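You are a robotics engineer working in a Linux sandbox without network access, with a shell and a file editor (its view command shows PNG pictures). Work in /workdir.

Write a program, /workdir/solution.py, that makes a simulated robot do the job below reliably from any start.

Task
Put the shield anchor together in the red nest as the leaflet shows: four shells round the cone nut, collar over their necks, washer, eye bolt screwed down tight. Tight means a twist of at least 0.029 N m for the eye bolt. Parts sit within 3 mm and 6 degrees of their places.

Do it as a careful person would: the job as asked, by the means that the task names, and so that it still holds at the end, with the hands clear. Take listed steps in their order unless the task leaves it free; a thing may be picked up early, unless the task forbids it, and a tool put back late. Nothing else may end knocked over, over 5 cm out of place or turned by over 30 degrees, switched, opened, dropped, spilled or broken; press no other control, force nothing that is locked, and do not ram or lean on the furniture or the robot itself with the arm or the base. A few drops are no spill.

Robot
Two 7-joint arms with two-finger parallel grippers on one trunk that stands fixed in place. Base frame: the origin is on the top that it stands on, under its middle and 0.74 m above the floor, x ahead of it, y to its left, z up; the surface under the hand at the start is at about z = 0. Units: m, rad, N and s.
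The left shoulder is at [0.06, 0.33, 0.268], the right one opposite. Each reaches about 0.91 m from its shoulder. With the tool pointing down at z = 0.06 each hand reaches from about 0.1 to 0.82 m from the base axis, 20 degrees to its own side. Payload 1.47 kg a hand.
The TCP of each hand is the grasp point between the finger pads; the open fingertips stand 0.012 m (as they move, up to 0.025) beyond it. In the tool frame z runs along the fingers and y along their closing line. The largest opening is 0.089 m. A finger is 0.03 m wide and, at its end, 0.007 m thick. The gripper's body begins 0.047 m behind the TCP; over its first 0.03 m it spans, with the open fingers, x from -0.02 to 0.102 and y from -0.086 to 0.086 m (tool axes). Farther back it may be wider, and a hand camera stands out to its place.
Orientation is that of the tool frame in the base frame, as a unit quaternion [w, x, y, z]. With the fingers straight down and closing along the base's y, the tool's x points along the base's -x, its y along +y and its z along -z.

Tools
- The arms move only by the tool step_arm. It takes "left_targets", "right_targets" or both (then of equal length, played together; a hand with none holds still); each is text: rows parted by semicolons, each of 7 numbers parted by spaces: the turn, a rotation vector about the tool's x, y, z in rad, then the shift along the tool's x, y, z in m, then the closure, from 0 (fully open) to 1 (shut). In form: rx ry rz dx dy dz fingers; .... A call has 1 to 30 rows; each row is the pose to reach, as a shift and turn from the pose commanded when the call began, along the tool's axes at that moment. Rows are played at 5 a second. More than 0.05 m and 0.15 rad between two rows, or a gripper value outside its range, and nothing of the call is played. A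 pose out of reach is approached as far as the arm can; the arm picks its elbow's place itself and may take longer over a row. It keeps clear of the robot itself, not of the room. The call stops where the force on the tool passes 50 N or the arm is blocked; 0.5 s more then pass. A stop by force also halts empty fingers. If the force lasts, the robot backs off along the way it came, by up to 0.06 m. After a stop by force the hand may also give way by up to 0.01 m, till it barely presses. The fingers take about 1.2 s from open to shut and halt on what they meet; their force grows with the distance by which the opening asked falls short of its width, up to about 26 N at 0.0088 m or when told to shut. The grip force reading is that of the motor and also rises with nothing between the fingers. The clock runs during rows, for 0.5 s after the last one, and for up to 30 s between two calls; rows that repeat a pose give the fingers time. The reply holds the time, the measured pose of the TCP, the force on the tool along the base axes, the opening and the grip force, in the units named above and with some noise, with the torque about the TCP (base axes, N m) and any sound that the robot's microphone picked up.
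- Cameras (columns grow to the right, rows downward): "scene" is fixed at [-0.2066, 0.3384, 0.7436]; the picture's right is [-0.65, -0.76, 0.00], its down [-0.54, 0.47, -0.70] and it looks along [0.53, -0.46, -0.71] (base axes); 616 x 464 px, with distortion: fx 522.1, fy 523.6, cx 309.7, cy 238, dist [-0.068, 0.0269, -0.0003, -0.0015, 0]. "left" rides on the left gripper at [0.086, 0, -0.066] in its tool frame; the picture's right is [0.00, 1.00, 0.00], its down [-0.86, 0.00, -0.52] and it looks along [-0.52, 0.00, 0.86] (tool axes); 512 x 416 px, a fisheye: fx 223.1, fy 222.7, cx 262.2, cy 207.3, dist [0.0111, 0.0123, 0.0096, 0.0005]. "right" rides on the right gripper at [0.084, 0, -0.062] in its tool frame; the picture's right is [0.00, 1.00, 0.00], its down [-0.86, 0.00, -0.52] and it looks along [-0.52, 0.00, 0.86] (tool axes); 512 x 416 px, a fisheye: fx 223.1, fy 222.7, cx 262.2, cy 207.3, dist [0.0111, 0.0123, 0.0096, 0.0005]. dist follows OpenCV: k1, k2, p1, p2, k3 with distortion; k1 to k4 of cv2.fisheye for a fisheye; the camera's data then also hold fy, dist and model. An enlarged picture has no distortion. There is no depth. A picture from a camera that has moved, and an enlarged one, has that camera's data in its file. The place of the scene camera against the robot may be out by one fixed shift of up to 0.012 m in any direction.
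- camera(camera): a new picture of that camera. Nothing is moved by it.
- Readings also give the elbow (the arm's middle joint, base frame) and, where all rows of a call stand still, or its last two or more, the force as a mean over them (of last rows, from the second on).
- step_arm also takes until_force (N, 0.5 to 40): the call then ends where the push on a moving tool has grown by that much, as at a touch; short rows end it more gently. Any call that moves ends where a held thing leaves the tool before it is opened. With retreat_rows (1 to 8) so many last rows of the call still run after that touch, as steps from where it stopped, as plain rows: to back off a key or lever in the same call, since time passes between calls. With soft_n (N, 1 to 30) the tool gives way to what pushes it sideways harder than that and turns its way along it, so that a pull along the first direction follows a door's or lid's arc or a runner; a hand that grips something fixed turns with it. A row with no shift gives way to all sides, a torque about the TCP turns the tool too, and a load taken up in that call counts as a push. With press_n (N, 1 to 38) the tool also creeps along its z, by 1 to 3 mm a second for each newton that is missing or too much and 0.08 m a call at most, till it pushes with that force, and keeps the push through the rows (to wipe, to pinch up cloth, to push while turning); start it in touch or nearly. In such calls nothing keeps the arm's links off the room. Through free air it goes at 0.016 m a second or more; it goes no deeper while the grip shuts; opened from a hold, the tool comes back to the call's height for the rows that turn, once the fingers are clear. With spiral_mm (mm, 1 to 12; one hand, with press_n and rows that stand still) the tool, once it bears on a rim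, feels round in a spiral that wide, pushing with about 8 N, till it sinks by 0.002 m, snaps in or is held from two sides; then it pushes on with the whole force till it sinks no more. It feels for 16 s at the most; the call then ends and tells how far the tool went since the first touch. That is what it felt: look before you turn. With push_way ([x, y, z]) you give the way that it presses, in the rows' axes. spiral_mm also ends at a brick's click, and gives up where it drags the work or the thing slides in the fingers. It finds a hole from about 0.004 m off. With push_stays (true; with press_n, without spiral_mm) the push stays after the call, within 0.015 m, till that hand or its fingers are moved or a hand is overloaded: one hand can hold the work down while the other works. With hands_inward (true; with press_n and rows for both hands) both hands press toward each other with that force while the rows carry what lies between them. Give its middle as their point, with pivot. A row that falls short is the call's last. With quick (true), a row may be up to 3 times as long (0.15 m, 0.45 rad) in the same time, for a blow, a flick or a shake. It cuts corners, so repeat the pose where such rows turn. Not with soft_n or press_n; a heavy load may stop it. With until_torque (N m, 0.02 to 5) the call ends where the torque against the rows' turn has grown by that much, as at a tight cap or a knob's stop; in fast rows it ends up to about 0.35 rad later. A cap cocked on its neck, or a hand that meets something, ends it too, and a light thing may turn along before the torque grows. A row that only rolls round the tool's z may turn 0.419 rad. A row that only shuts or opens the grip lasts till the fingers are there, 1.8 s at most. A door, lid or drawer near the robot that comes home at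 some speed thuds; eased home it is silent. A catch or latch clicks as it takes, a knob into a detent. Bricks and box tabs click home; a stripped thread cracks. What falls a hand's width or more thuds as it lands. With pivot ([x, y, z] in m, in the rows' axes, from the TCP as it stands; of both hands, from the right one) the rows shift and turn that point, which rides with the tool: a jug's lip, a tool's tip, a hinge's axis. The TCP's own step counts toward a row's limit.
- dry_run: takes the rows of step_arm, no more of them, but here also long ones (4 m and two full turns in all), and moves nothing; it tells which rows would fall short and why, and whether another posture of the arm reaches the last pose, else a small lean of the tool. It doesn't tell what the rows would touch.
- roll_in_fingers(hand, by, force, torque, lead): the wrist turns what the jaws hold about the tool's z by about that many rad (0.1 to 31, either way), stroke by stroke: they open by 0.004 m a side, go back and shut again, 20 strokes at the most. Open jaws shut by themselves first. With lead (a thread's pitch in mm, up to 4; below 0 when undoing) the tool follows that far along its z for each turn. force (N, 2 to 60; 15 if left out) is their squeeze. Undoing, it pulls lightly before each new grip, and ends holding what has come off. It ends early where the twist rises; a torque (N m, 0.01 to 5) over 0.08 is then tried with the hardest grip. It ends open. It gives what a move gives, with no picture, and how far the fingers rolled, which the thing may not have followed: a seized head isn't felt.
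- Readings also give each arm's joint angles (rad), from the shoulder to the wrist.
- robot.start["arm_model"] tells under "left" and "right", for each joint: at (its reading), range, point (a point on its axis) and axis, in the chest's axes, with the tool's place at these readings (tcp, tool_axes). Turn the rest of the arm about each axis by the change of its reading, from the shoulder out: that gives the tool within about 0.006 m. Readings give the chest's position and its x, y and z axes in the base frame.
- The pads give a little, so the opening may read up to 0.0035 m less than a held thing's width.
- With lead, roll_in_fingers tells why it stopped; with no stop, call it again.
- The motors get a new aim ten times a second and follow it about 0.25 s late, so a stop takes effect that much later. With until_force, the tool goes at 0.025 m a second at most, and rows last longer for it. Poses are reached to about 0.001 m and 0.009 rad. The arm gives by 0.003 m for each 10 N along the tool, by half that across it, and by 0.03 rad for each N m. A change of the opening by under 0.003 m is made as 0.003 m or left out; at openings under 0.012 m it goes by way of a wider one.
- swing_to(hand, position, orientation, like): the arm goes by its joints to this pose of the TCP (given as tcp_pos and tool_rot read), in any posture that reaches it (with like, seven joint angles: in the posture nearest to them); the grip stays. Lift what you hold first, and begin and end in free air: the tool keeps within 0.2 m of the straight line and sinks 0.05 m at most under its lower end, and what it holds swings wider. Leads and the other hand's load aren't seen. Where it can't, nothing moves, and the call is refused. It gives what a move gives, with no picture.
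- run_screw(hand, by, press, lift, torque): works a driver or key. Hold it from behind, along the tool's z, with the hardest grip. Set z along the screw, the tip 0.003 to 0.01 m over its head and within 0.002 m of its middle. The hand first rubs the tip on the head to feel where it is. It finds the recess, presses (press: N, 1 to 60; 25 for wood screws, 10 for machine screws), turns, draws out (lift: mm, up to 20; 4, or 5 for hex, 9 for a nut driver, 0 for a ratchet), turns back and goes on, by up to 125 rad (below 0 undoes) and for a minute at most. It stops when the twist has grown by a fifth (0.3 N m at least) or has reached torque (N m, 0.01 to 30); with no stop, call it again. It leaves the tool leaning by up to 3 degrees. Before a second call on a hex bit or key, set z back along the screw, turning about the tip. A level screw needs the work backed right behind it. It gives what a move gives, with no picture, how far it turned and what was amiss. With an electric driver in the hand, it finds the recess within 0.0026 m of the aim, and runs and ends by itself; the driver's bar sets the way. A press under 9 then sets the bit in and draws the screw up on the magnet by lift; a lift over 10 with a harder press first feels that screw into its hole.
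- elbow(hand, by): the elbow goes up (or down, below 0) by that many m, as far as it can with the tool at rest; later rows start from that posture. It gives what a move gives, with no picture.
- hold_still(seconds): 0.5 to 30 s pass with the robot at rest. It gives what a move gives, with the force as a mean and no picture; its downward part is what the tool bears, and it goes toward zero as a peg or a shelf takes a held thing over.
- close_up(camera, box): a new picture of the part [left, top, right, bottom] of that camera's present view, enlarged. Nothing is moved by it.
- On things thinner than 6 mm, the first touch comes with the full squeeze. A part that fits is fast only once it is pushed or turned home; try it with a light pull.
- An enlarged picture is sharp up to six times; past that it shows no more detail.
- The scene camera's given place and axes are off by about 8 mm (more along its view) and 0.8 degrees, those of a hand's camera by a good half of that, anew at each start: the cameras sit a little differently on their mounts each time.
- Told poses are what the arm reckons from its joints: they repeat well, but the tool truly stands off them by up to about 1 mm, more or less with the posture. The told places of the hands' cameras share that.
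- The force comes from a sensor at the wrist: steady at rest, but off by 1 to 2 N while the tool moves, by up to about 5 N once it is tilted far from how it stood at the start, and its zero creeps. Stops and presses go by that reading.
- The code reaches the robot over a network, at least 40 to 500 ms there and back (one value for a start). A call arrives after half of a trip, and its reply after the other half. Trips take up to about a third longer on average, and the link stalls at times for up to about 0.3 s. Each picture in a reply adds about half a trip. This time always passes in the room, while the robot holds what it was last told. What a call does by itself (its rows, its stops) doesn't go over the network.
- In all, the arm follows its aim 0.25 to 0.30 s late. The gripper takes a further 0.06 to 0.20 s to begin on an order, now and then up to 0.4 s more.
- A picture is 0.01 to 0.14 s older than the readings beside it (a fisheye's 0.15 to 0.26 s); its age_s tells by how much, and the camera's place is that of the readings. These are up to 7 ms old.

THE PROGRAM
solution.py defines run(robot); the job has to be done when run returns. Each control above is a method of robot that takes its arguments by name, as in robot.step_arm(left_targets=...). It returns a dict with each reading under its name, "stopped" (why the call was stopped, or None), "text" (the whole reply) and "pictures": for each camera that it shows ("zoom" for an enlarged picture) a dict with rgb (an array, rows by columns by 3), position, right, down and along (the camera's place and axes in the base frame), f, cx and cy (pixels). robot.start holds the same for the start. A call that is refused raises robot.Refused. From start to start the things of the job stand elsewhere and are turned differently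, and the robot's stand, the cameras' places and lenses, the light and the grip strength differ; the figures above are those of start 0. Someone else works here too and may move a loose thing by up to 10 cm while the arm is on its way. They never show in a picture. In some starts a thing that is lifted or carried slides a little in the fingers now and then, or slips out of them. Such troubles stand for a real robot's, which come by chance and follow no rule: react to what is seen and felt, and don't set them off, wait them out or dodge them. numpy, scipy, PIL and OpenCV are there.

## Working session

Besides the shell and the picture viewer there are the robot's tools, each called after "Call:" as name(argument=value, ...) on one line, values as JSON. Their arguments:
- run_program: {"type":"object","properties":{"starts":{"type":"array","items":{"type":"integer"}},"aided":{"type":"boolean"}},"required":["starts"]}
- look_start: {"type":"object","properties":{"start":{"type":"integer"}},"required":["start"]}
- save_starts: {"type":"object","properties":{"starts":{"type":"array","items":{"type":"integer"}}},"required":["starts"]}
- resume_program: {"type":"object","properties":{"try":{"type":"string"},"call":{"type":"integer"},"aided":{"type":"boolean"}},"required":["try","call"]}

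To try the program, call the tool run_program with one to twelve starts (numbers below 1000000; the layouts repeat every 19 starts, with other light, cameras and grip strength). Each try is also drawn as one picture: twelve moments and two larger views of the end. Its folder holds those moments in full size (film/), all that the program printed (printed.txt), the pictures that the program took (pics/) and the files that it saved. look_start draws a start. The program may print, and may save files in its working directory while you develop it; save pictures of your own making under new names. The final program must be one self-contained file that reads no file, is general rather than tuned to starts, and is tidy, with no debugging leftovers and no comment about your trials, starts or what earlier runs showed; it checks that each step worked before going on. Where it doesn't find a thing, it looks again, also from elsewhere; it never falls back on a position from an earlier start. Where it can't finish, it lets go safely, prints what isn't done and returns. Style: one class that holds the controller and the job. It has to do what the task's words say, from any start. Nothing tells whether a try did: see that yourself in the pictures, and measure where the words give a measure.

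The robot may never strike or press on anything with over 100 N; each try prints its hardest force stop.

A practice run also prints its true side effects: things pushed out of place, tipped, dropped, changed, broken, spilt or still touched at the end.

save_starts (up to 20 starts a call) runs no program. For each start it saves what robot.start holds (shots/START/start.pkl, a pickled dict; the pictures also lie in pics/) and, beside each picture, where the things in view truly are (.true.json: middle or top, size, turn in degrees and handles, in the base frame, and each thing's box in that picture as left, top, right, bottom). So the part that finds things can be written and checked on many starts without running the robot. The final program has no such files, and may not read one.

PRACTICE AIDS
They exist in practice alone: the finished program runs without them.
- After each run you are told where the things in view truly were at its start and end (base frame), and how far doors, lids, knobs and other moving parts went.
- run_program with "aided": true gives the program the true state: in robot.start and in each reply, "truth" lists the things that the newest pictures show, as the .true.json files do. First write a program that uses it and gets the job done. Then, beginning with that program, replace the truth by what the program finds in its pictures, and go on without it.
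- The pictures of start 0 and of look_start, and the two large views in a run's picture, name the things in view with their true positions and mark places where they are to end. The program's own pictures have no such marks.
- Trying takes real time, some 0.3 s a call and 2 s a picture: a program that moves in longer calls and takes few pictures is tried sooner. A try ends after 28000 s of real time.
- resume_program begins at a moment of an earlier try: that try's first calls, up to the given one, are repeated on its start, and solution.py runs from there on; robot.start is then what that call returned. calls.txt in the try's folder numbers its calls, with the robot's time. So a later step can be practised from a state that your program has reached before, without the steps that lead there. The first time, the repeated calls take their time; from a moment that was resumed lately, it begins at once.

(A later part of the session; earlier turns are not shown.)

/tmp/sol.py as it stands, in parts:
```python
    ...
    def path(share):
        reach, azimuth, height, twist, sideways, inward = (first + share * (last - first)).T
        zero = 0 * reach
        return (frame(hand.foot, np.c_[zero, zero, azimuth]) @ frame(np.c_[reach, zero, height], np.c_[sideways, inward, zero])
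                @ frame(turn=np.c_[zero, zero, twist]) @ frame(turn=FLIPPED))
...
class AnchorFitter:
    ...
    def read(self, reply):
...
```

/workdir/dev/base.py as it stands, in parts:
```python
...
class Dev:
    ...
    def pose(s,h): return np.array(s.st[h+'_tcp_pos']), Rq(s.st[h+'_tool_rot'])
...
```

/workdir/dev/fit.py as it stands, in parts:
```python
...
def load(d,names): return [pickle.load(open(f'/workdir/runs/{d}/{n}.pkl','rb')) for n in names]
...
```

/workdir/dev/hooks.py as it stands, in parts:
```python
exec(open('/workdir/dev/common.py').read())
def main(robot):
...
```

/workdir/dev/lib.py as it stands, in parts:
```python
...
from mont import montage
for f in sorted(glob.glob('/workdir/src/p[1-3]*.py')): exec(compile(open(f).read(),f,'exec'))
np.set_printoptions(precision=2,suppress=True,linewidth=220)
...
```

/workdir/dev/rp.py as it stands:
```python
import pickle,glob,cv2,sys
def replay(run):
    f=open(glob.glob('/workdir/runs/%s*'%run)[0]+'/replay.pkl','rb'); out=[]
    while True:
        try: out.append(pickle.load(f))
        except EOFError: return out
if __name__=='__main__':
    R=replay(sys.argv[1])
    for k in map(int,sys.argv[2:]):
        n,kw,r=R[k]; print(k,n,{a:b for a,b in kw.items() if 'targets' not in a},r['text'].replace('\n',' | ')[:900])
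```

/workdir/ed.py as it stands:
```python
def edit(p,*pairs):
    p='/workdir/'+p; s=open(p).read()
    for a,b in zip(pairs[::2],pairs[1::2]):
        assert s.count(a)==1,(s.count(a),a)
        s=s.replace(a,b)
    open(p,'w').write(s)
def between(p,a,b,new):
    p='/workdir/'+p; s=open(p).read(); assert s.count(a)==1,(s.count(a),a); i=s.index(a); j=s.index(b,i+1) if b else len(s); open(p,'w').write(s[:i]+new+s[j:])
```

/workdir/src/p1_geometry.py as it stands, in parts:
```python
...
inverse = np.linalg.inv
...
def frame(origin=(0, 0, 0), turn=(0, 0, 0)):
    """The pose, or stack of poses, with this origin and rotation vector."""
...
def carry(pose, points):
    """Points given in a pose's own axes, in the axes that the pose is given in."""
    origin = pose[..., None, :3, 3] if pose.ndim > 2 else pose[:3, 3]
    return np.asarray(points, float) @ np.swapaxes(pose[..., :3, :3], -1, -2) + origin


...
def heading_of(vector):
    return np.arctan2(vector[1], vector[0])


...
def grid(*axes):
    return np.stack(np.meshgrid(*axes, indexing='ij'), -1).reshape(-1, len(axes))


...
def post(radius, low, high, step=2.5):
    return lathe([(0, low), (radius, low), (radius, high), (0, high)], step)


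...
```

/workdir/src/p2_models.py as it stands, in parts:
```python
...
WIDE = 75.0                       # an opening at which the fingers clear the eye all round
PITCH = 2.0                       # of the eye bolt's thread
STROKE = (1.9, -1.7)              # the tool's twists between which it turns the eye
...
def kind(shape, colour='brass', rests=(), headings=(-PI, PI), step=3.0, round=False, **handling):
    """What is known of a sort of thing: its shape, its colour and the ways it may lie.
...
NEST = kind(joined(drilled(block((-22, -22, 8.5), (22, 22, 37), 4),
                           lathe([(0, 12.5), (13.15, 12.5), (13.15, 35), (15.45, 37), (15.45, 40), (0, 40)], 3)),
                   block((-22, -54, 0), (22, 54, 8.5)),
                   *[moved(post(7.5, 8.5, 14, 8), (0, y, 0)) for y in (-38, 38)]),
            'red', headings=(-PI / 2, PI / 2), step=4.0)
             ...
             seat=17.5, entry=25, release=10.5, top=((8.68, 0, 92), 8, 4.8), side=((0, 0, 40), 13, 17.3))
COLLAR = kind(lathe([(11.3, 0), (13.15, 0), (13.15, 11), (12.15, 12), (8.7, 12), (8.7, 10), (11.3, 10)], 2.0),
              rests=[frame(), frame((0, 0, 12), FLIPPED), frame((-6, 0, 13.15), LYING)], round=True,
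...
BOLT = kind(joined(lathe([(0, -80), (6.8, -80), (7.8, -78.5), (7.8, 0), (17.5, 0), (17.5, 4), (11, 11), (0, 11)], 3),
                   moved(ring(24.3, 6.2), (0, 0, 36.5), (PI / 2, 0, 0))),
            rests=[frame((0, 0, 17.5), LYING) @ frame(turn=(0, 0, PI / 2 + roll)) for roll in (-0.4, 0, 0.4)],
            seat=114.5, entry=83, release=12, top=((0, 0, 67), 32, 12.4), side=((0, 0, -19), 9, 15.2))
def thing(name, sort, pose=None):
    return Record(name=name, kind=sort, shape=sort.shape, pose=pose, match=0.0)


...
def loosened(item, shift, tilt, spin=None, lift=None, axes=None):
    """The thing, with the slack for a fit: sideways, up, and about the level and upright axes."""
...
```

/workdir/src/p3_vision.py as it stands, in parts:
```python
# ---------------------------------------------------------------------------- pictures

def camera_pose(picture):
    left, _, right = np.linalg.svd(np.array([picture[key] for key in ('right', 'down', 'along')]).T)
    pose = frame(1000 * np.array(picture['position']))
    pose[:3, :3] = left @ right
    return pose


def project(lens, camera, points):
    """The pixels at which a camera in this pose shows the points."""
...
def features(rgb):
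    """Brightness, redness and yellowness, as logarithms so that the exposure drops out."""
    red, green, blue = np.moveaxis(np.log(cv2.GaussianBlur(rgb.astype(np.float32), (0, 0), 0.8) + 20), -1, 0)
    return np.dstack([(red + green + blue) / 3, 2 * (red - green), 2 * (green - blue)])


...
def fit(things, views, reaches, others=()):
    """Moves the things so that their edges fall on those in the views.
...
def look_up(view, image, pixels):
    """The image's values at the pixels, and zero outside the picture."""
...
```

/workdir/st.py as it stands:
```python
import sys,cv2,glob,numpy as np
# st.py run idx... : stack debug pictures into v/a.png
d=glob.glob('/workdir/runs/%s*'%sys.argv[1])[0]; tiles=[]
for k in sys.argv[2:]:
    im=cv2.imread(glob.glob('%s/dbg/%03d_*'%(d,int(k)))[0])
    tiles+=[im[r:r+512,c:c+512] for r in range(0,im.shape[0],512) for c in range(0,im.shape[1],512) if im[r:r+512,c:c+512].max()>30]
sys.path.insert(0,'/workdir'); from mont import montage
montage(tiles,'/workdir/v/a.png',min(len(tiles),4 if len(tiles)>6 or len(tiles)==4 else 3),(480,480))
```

```bash
cd /workdir; cat runs/022_start2/log.txt | grep -v tops | cut -c1-230 | sed "s/np.float64//g; s/' shell'/S/g; s/S, 0.06[34], //g"
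```

```text
  835 #2   plan right cost 0.33 gap 18.7 open 45 polar [444.7  54.9  90.   35.1  51.8 -73.6]
  857 #12 held 26.0 [-2.4 -2.6  0.8] [ 1.  -1.   0.2]
  857 #13   TRUTH [(85.0), (-92.0), (-4.0), (176.0), ('collar', 0.105, 59.0), ('washer', 0.113, -106.0), ('e bolt', 0.107, -15.0)]
  864 #18 zero [ 16. 400.]
  871 #24 step 0 hd -16.7 first 100 [ 10.  70. -10. -40.  80.] [ 22. 400.] [ 0.7 -0.5 -0.2]
  871 #25   TRUTH [(85.0), (-92.0), (-4.0), (175.0), ('collar', 0.105, 59.0), ('washer', 0.113, -106.0), ('e bolt', 0.107, -17.0)]
  878 #31 step 1 hd -18.8 first 120 [ 80.  40.  30.  70. -50.] [ 34. 364.] [-0.4 -1.3  0.6]
  878 #32   TRUTH [(85.0), (-92.0), (-5.0), (175.0), ('collar', 0.105, 58.0), ('washer', 0.113, -106.0), ('e bolt', 0.107, -19.0)]
  886 #38 step 2 hd -20.9 first 110 [110.  80. -30.  80. -30.] [ 42. 366.] [-0.9 -0.5  0.7]
  886 #39   TRUTH [(84.0), (-93.0), (-5.0), (175.0), ('collar', 0.105, 58.0), ('washer', 0.113, -106.0), ('e bolt', 0.107, -21.0)]
  894 #45 step 3 hd -22.8 first 140 [ 20. 100. -10.  70.  60.] [ 48. 348.] [ 0.2 -2.4 -0.1]
  894 #46   TRUTH [(83.0), (-93.0), (-6.0), (174.0), ('collar', 0.105, 57.0), ('washer', 0.113, -107.0), ('e bolt', 0.107, -23.0)]
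  901 #52 step 4 hd -24.7 first 130 [120.  30.  80.  70. -10.] [ 58. 320.] [-0.5 -1.4  0.4]
  901 #53   TRUTH [(82.0), (-94.0), (-7.0), (173.0), ('collar', 0.105, 56.0), ('washer', 0.113, -108.0), ('e bolt', 0.107, -25.0)]
  909 #59 step 5 hd -26.5 first 190 [150.  10. 120. 120.  10.] [ 82. 308.] [-0.3 -2.3  0.3]
  909 #60   TRUTH [(81.0), (-95.0), (-7.0), (172.0), ('collar', 0.105, 55.0), ('washer', 0.113, -109.0), ('e bolt', 0.107, -27.0)]
  916 #66 step 6 hd -28.7 first 210 [ 90. 110. 160.  30. 130.] [104. 266.] [ 2.2 -1.7 -0.1]
  916 #67   TRUTH [(80.0), (-96.0), (-9.0), (171.0), ('collar', 0.105, 54.0), ('washer', 0.113, -110.0), ('e bolt', 0.107, -29.0)]
  924 #73 step 7 hd -30.6 first 230 [180. 110.  80. 170. 160.] [140. 196.] [ 1.1 -3.5 -0.3]
  924 #74   TRUTH [(79.0), (-97.0), (-10.0), (170.0), ('collar', 0.105, 53.0), ('washer', 0.113, -111.0), ('e bolt', 0.107, -31.0)]
  931 #80 step 8 hd -32.8 first 220 [150. 120. 190. 170.  70.] [140. 190.] [ 0.1 -2.9  0.1]
  931 #81   TRUTH [(78.0), (-98.0), (-11.0), (169.0), ('collar', 0.105, 53.0), ('washer', 0.113, -112.0), ('e bolt', 0.107, -33.0)]
  939 #87 step 9 hd -34.4 first 270 [240. 110. 140. 130. 120.] [148. 180.] [ 0.  -3.1 -0.1]
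  939 #88   TRUTH [(77.0), (-99.0), (-12.0), (168.0), ('collar', 0.105, 52.0), ('washer', 0.113, -113.0), ('e bolt', 0.107, -35.0)]
  946 #94 step 10 hd -36.6 first 240 [120. 200. 190. 160.  40.] [142. 212.] [-0.5 -2.5  0.4]
  946 #95   TRUTH [(76.0), (-101.0), (-13.0), (166.0), ('collar', 0.105, 50.0), ('washer', 0.113, -115.0), ('e bolt', 0.107, -37.0)]
  954 #101 step 11 hd -38.6 first 250 [190. 200. 170. 120.  20.] [140. 226.] [-0.1 -2.2  0.3]
  954 #102   TRUTH [(74.0), (-102.0), (-15.0), (165.0), ('collar', 0.105, 48.0), ('washer', 0.112, -116.0), ('e bolt', 0.107, -39.0)]
  961 #108 step 12 hd -40.3 first 220 [170. 150. 180. 160.  70.] [146. 212.] [-0.1 -1.9  0. ]
  961 #109   TRUTH [(72.0), (-104.0), (-16.0), (163.0), ('collar', 0.105, 47.0), ('washer', 0.113, -118.0), ('e bolt', 0.107, -41.0)]
  969 #115 step 13 hd -42.6 first 160 [ 70. 120. 140.  40. 110.] [ 96. 260.] [ 1.  -3.2 -0.3]
  969 #116   TRUTH [(70.0), (-106.0), (-18.0), (161.0), ('collar', 0.105, 45.0), ('washer', 0.113, -120.0), ('e bolt', 0.107, -43.0)]
  977 #122 step 14 hd -46.7 first 160 [130. 130. 150. 120. -10.] [104. 248.] [-0.3 -2.   0.1]
  977 #123   TRUTH [(66.0), (-110.0), (-22.0), (157.0), ('collar', 0.105, 41.0), ('washer', 0.113, -124.0), ('e bolt', 0.107, -47.0)]
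  985 #129 step 15 hd -50.7 first 140 [ 80. -20. -20.  70. -10.] [ 20. 310.] [-0.5 -2.8  0.1]
  985 #130   TRUTH [(63.0), (-114.0), (-26.0), (154.0), ('collar', 0.105, 37.0), ('washer', 0.112, -128.0), ('e bolt', 0.107, -51.0)]
  993 #136 step 16 hd -54.8 first 240 [140. 120. 110. 120. 170.] [132. 248.] [ 0.9 -4.  -0.2]
  993 #137   TRUTH [(59.0), (-117.0), (-30.0), (150.0), ('collar', 0.105, 33.0), ('washer', 0.113, -131.0), ('e bolt', 0.107, -55.0)]
 1001 #143 step 17 hd -58.7 first 300 [210. 190. 110. 130.  80.] [144. 238.] [-0.1 -2.8  0.3]
 1001 #144   TRUTH [(56.0), (-121.0), (-33.0), (147.0), ('collar', 0.105, 30.0), ('washer', 0.112, -134.0), ('e bolt', 0.107, -59.0)]
 1009 #150 step 18 hd -62.7 first 210 [180. 170. 110. 170. 160.] [158. 218.] [ 0.2 -3.9 -0.4]
 1009 #151   TRUTH [(52.0), (-124.0), (-37.0), (143.0), ('collar', 0.105, 27.0), ('washer', 0.113, -138.0), ('e bolt', 0.107, -63.0)]
 1017 #157 step 19 hd -66.7 first 210 [190. 140. 150. 130. 120.] [146. 226.] [ 1.7 -2.2 -0.1]
 1017 #158   TRUTH [(48.0), (-128.0), (-41.0), (139.0), ('collar', 0.105, 23.0), ('washer', 0.113, -142.0), ('e bolt', 0.107, -67.0)]
 1025 #164 step 20 hd -70.9 first 200 [150.  80.  50.  10.  70.] [ 72. 294.] [ 0.2 -2.3 -0.2]
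 1025 #165   TRUTH [(44.0), (-132.0), (-45.0), (135.0), ('collar', 0.105, 19.0), ('washer', 0.112, -146.0), ('e bolt', 0.107, -71.0)]
 1032 #171 step 21 hd -74.7 first 190 [140.  60. -30.  90.  60.] [ 64. 308.] [ 0.5 -3.4 -0.2]
 1032 #172   TRUTH [(40.0), (-136.0), (-48.0), (132.0), ('collar', 0.105, 15.0), ('washer', 0.113, -150.0), ('e bolt', 0.107, -75.0)]
 1040 #178 step 22 hd -78.6 first 170 [90. 40. 50. 70. 30.] [ 56. 282.] [ 1.2 -3.9 -0.3]
 1040 #179   TRUTH [(37.0), (-140.0), (-52.0), (128.0), ('collar', 0.105, 11.0), ('washer', 0.113, -154.0), ('e bolt', 0.107, -79.0)]
 1048 #185 step 23 hd -82.5 first 270 [240. 200. 190. 180. 160.] [194. 144.] [ 0.6 -3.2 -0.2]
 1048 #186   TRUTH [(33.0), (-143.0), (-55.0), (125.0), ('collar', 0.105, 8.0), ('washer', 0.112, -157.0), ('e bolt', 0.107, -83.0)]
 1056 #192 zero [  2. 350.]
 1056 #193   TRUTH [(33.0), (-143.0), (-55.0), (125.0), ('collar', 0.105, 8.0), ('washer', 0.113, -156.0), ('e bolt', 0.107, -82.0)]
 1058 #195   TRUTH [(34.0), (-143.0), (-55.0), (125.0), ('collar', 0.105, 9.0), ('washer', 0.112, -156.0), ('e bolt', 0.107, -82.0)]
```

```bash
cd /workdir && python - <<'E'
import sys; sys.path.insert(0,'dev')
from rp import replay
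R=replay('021_start2')
for k,(n,kw,r) in enumerate(R):
    if n=='step_arm' and 'left_targets' in kw and (k<175):
        rows=kw['left_targets'].split(';'); last=rows[-1].split()
        if abs(float(last[2]))>0.03 and float(last[6])>.9: print(k,r['t'],len(rows),last[2],kw.get('press_n'),r['left_wrist_force'],r['left_ft_torque'],r['left_tcp_pos'],[R[j][2]['left_ft_torque'][2] for j in range(k+1,k+9)], r['stopped'])
print(R[91][2]['text'])
R=replay('020_start2')
print([r['left_ft_torque'][2] for k,(n,kw,r) in enumerate(R) if k>387 and n=='step_arm' and len(kw['left_targets'].split(';'))>10])
for k in range(395,402): print(k,R[k][2]['left_tcp_pos'],R[k][2]['left_tool_rot'],R[k][1]['left_targets'].split(';')[-1])
E
```

```text
Traceback (most recent call last):
  File "<stdin>", line 7, in <module>
KeyError: 'left_ft_torque'
```

```bash
cd /workdir && python - <<'E'
import sys; sys.path.insert(0,'dev')
from rp import replay
R=replay('021_start2')
for k,(n,kw,r) in enumerate(R):
    if n=='step_arm' and 'left_targets' in kw and (k<195):
        rows=kw['left_targets'].split(';'); last=rows[-1].split()
        if abs(float(last[2]))>0.03 and float(last[6])>.9: print(k,r['t'],len(rows),last[2],kw.get('press_n'),r['left_wrist_force'],r['left_ft_torque'],r['left_tcp_pos'],[R[j][2].get('left_ft_torque',[0,0,9])[2] for j in range(k+1,k+9)], r['stopped'])
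print(R[91][2]['text'][-700:])
R=replay('020_start2')
print([r['left_ft_torque'][2] for k,(n,kw,r) in enumerate(R) if k>387 and n=='step_arm' and len(kw['left_targets'].split(';'))>10])
for k in range(395,402): print(k,R[k][2]['left_tcp_pos'],R[k][2]['left_tool_rot'],R[k][1]['left_targets'].split(';')[-1])
E
```

```text
9 845.2 5 1.04720 None [0.1, -1.3, 0.3] [0.15, -0.04, 0.01] [0.3152, 0.0457, 0.1746] [0.0, 9, 0.0, 0.01, 0.01, 0.02, 0.01, 0.03] None
17 855.6 5 1.04720 None [0.7, -0.9, 2.4] [0.11, -0.12, 0.03] [0.3155, 0.0465, 0.175] [0.01, 9, 0.0, 0.01, 0.01, 0.01, 0.05, 0.01] None
24 866.6 5 1.04720 None [1.1, -1.2, 2.4] [0.14, -0.16, 0.05] [0.3159, 0.0459, 0.1742] [0.01, 9, 0.01, 0.0, 0.01, 0.01, 0.01, 0.02] None
32 877.2 5 1.04720 None [-0.5, -2.2, 2.6] [0.13, -0.05, 0.02] [0.3153, 0.0461, 0.1742] [0.01, 9, 9, 9, 9, 9, 0.01, 0.01] None
44 893.9 8 0.60000 2 [0.2, -0.5, 2.5] [0.25, 0.01, -0.01] [0.315, 0.0451, 0.1751] [0.01, 0.0, 0.0, 0.0, 0.0, 0.0, 0.0, -0.01] None
68 924.5 8 0.60000 6 [-1.5, 0.0, 7.1] [0.23, 0.02, 0.07] [0.3168, 0.044, 0.1758] [0.01, 0.02, 0.0, 0.01, 0.01, 0.0, 0.0, 0.01] None
92 956.5 8 0.60000 10 [-2.5, 0.8, 11.4] [0.26, 0.14, 0.15] [0.317, 0.0438, 0.1738] [0.02, 0.01, 0.01, 0.01, 0.01, 0.0, 0.01, 0.01] None
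115 986.2 8 0.60000 15 [-1.3, 0.1, 15.2] [0.15, -0.01, 0.1] [0.3178, 0.0432, 0.1744] [0.02, 0.02, 0.01, 0.01, 0.01, 0.01, 0.01, 0.01] None
139 1016.7 8 0.60000 25 [-2.4, -0.5, 18.1] [0.03, -0.01, 0.18] [0.3185, 0.0422, 0.1638] [0.05, 0.03, 0.02, 0.02, 0.02, 0.02, 0.02, 0.03] None
163 1048.8 8 -0.04000 25 [-4.2, 2.3, 22.7] [0.14, 0.17, -0.1] [0.3179, 0.0433, 0.1517] [-0.02, -0.01, -0.01, 0.0, 0.0, 0.0, 0.0, 0.01] None
173 1060.3 4 -0.04000 25 [-5.2, 3.7, 25.8] [0.33, 0.3, -0.06] [0.318, 0.0431, 0.1517] [-0.03, -0.01, 0.0, 0.0, 0.01, 0.0, 0.01, 0.01] None
183 1071.8 4 -0.04000 25 [-4.8, 2.8, 23.4] [0.3, 0.24, -0.06] [0.3179, 0.0433, 0.1516] [-0.02, -0.01, -0.01, -0.01, 0.0, 0.0, 0.01, 0.0] None
193 1083.5 4 -0.04000 25 [-6.3, 2.4, 25.9] [0.24, 0.34, -0.05] [0.3183, 0.0428, 0.1517] [-0.01, 0.01, 0.02, 0.01, 0.01, 0.01, 0.0, 0.01] None
 [0.14, -0.05, 0.0]
left_gripper_width: 0.0123
left_finger_force: 21.0
left_joint angles: [-0.072, -0.347, 0.866, 2.431, 0.332, 0.965, 1.199]
left_elbow: [-0.0051, 0.2851, 0.5552]
right_tcp_pos: [0.4238, -0.1406, 0.2719]
right_tool_rot: [-0.002, 0.865, -0.501, -0.001]
right_wrist_force: [0.1, 0.0, 0.1]
right_mean force: [0.23, 0.05, 0.03]
right_ft_torque: [-0.01, 0.03, 0.01]
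right_gripper_width: 0.0887
right_finger_force: 0.1
right_joint angles: [-0.084, -0.264, 0.508, 2.152, 0.14, 1.22, 1.412]
right_elbow: [0.03, -0.302, 0.563]
left joints allow a turn about the tool's z of: [4.363, -2.443]
chest position: [0.0, -0.0004, 0.268]
chest axes: [[1.0, 0.0, 0.0], [0.0, 1.0, 0.0], [0.0, 0.0, 1.0]]
[0.0, 0.0, 0.02, 0.0, 0.0, 0.02, 0.02, 0.02, 0.01]
395 [0.3158, 0.0459, 0.1865] [0.0, 0.954, 0.299, -0.002] 0.00000 -0.00000 -3.13754 0.00000 0.00000 -0.00000 0.15541
396 [0.3144, 0.0462, 0.1863] [0.0, 0.956, 0.292, 0.002] -0.00119 0.00382 0.00496 -0.00055 0.00006 0.00037 0.15541
397 [0.316, 0.0452, 0.1862] [0.001, 0.955, 0.297, -0.002] 0.00119 -0.00382 -0.00960 0.00044 0.00110 0.00017 0.15541
398 [0.316, 0.0453, 0.1862] [0.001, 0.955, 0.297, -0.002] 0.00072 0.00441 0.00055 -0.00032 -0.00063 0.00006 0.15541
399 [0.3156, 0.0451, 0.1861] [-0.002, 0.955, 0.297, 0.001] -0.00000 -0.00000 0.00000 0.00000 0.00000 0.00000 1.00000
400 [0.3153, 0.0451, 0.185] [0.001, -0.297, 0.955, 0.001] -0.00000 0.00000 3.14170 0.00000 0.00000 0.00100 1.00000
401 [0.3154, 0.0451, 0.185] [0.001, -0.297, 0.955, 0.001] 0.00000 0.00000 0.00000 0.00000 -0.00000 0.00000 0.15541
```

```bash
cd /workdir && python st.py 021_start2 1 2
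```

```text
(no output)
```

View /workdir/v/a.png

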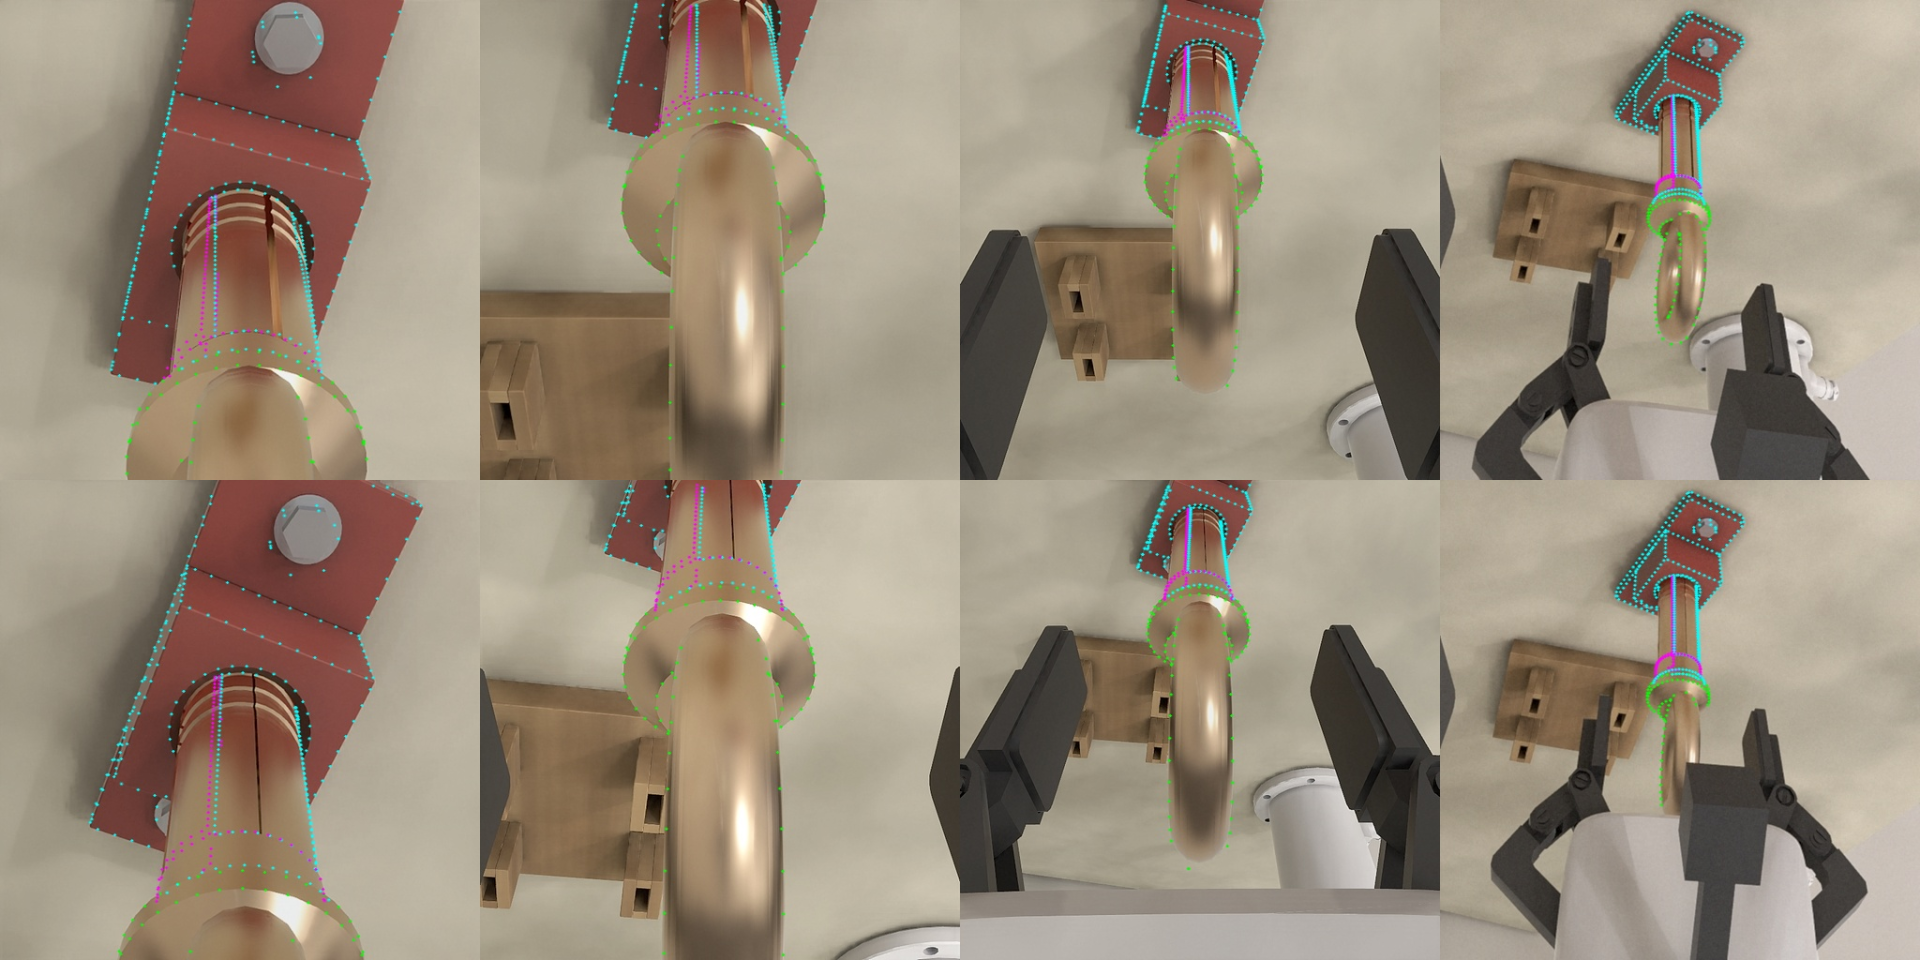

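```bash
cd /workdir && cat >> src/p3_vision.py <<'E'
def seam_direction(sleeve, view):
    """Where the seam that faces the camera lies: a complex number at four times its heading."""
    headings = heading_of(view.camera[:3, 3] - sleeve.pose[:3, 3]) + np.arange(-0.87, 0.87, 0.01)
    strips = grid([12.8], (-1.5, 0, 1.5), np.arange(55, 95, 2))
    points = carry(sleeve.pose @ frame(turn=headings[:, None] * (0, 0, 1)), strips)
    colours = look_up(view, view.image, project(view.lens, view.camera, points))
    left, centre, right = np.split(colours, 3, axis=1)
    contrast = np.sqrt(np.maximum(np.sum((centre - left) * (centre - right), -1), 0)).mean(1)
    weights = np.maximum(contrast - 0.6 * contrast.max(), 0)
    return np.average(np.exp(4j * headings), weights=weights + 1e-9) * min(1, contrast.max() / 0.08)


E
python - <<'E'
from ed import *
edit('src/p2_models.py','''COLLAR = kind(''','''SLEEVE = kind(post(12.8, 38, 99))                                 # the four shells together in the nest
COLLAR = kind(''')
E
sed -n 1,40p dev/lib.py; cat > dev/t_seam.py <<'E'
import sys,pickle; sys.path.insert(0,'/workdir/dev')
exec(''.join(open('/workdir/src/'+f).read() for f in('p1_geometry.py','p2_models.py','p3_vision.py','p4_motion.py')))
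from rp import replay
R=replay('021_start2'); st=pickle.load(open('/workdir/runs/020_start2/state.pkl','rb'))
for k,h in((35,'left'),(37,'left'),(38,'right'),(158,'left'),(160,'left'),(161,'right')):
    p=dict(R[k][2]['pictures']['zoom']); p['rgb']=cv2.imdecode(p['rgb'],1)
    v=Record(image=features(p['rgb']),lens=p,drift=0.01,fields={},camera=camera_pose(p)@inverse(st[h+'told'])@st[h],hands=[])
    s=loosened(thing('',SLEEVE,frame(st['nest'][:3,3])),2,0.01,0.001,0.1)
    fit([s],[v],(2.5,1.5,0.8),[thing('',NEST,st['nest']),thing('',BOLT,st['eye bolt'])])
    z=seam_direction(s,v); print(k,s.pose[:3,3],s.match,s.seen,np.degrees(np.angle(z))/4%90,abs(z))
E
python dev/t_seam.py
```

```text
import sys,pickle,glob,time
sys.path.insert(0,'/workdir')
from mont import montage
for f in sorted(glob.glob('/workdir/src/p[1-3]*.py')): exec(compile(open(f).read(),f,'exec'))
np.set_printoptions(precision=2,suppress=True,linewidth=220)
def data(s): return pickle.load(open('/workdir/data/s%d.pkl'%s,'rb'))
def mkview(v,fix=None):
    cam=v['told']@(np.eye(4) if fix is None else fix[v['hand']])
    return Record(rgb=v['rgb'],image=features(v['rgb']),lens={k:v[k] for k in ('f','fy','cx','cy','dist','model') if k in v},camera=cam,hands=[],drift=.7,fields={},tool=v['told']@inverse(v['mount']),width=v['width'],hand=v['hand'],tag=v['tag'])
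def draw(view,things,others=(),gamma=0.8,scale=1):
    im=np.ascontiguousarray((255*(view.rgb[:,:,::-1]/255.)**gamma).astype(np.uint8))
    if scale!=1: im=cv2.resize(im,None,fx=scale,fy=scale,interpolation=cv2.INTER_CUBIC)
    for i,t in enumerate(things):
        e=visible_edges(t,view,[*[o for o in things if o is not t],*others,*view.hands])
        if not len(e): continue
        for u in (edge_pixels(view,e,t.pose)[1]+.5)*scale-.5: cv2.circle(im,(int(u[0]*16),int(u[1]*16)),14,[(0,255,0),(255,255,0),(255,0,255)][i%3],-1,cv2.LINE_AA,4)
    return im
def nfit(f,x0,prior={},reaches=(1,.6,.4,.3,.3),fixed=()):
    """generic numeric fit; f(x)->list of (view,thing,others)"""
    x=dict(x0); keys=[k for k in x if k not in fixed]; z0=np.array([x0[k] for k in keys],float); pw=np.array([prior.get(k,1e3)**-2. for k in keys])
    for reach in reaches:
        obs=[]
        for v,t,o in f(x):
            eye=v.camera[:3,3]; P=carry(t.pose,outline(t.shape.edges,carry(inverse(t.pose),eye))); ok=inside(v,project(v.lens,v.camera,P)); ok[ok]=~hidden([t,*o],eye,P[ok])
            P,uv,n=edge_pixels(v,t.shape.edges[ok],t.pose)
            span=np.clip(round(reach*v.lens['f']/norm(P.mean(0)-eye)),2,40); d,w=nearest_edge(v.image,uv,n,span); obs.append((ok,uv+d[:,None]*n,n,w,np.full(len(w),max(.7,span/5))))
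        def res(z):
            xx=dict(x); xx.update(zip(keys,z)); out=[]
            for (v,t,o),(ok,q,n,w,_) in zip(f(xx),obs):
                assert len(ok)==len(t.shape.edges)
                out.append(np.sum((project(v.lens,v.camera,carry(t.pose,outline(t.shape.edges[ok],carry(inverse(t.pose),v.camera[:3,3]))))-q)*n,1))
            return np.concatenate(out)
        z=np.array([x[k] for k in keys],float); w=np.concatenate([o[3] for o in obs]); wd=np.concatenate([o[4] for o in obs])
        r0=res(z); J=np.stack([(res(z+1e-5*e)-r0)/1e-5 for e in np.eye(len(z))],1); dz=0*z
        for it in range(12):
            r=r0+J@dz; ww=w/(1+(r/wd)**2); A=J.T@(J*ww[:,None])+np.diag(pw); dz=np.linalg.solve(A,-J.T@(ww*r0)-pw*(z-z0))
        x.update(zip(keys,z+dz))
    return x,dict(zip(keys,np.sqrt(np.diag(inverse(A))))),np.mean((abs(r)<1)&(w>.15))
def deg(T): return np.r_[T[:3,3],np.degrees(turn_of(T))]
import json
35 [314.73921049  46.35663622   0.54133717] 0.7402597402597403 77 82.33996728088533 0.9964040179686424
37 [315.20551017  46.01242639   0.54406914] 0.7922077922077922 77 81.55069506857181 0.9973114919130326
38 [314.91316896  44.40982235   0.5327634 ] 0.6666666666666666 90 80.64753472584067 0.9976882524036518
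158 [316.49996544  44.93615502   0.5304846 ] 0.7530864197530864 81 8.519623298504621 0.9996289546882899
160 [315.69373161  46.57288202   0.5428778 ] 0.7407407407407407 81 8.144061822962083 0.9988532306200563
161 [315.48157081  44.31010022   0.53148396] 0.5888888888888889 90 8.261380170735533 0.9986199989100439
```

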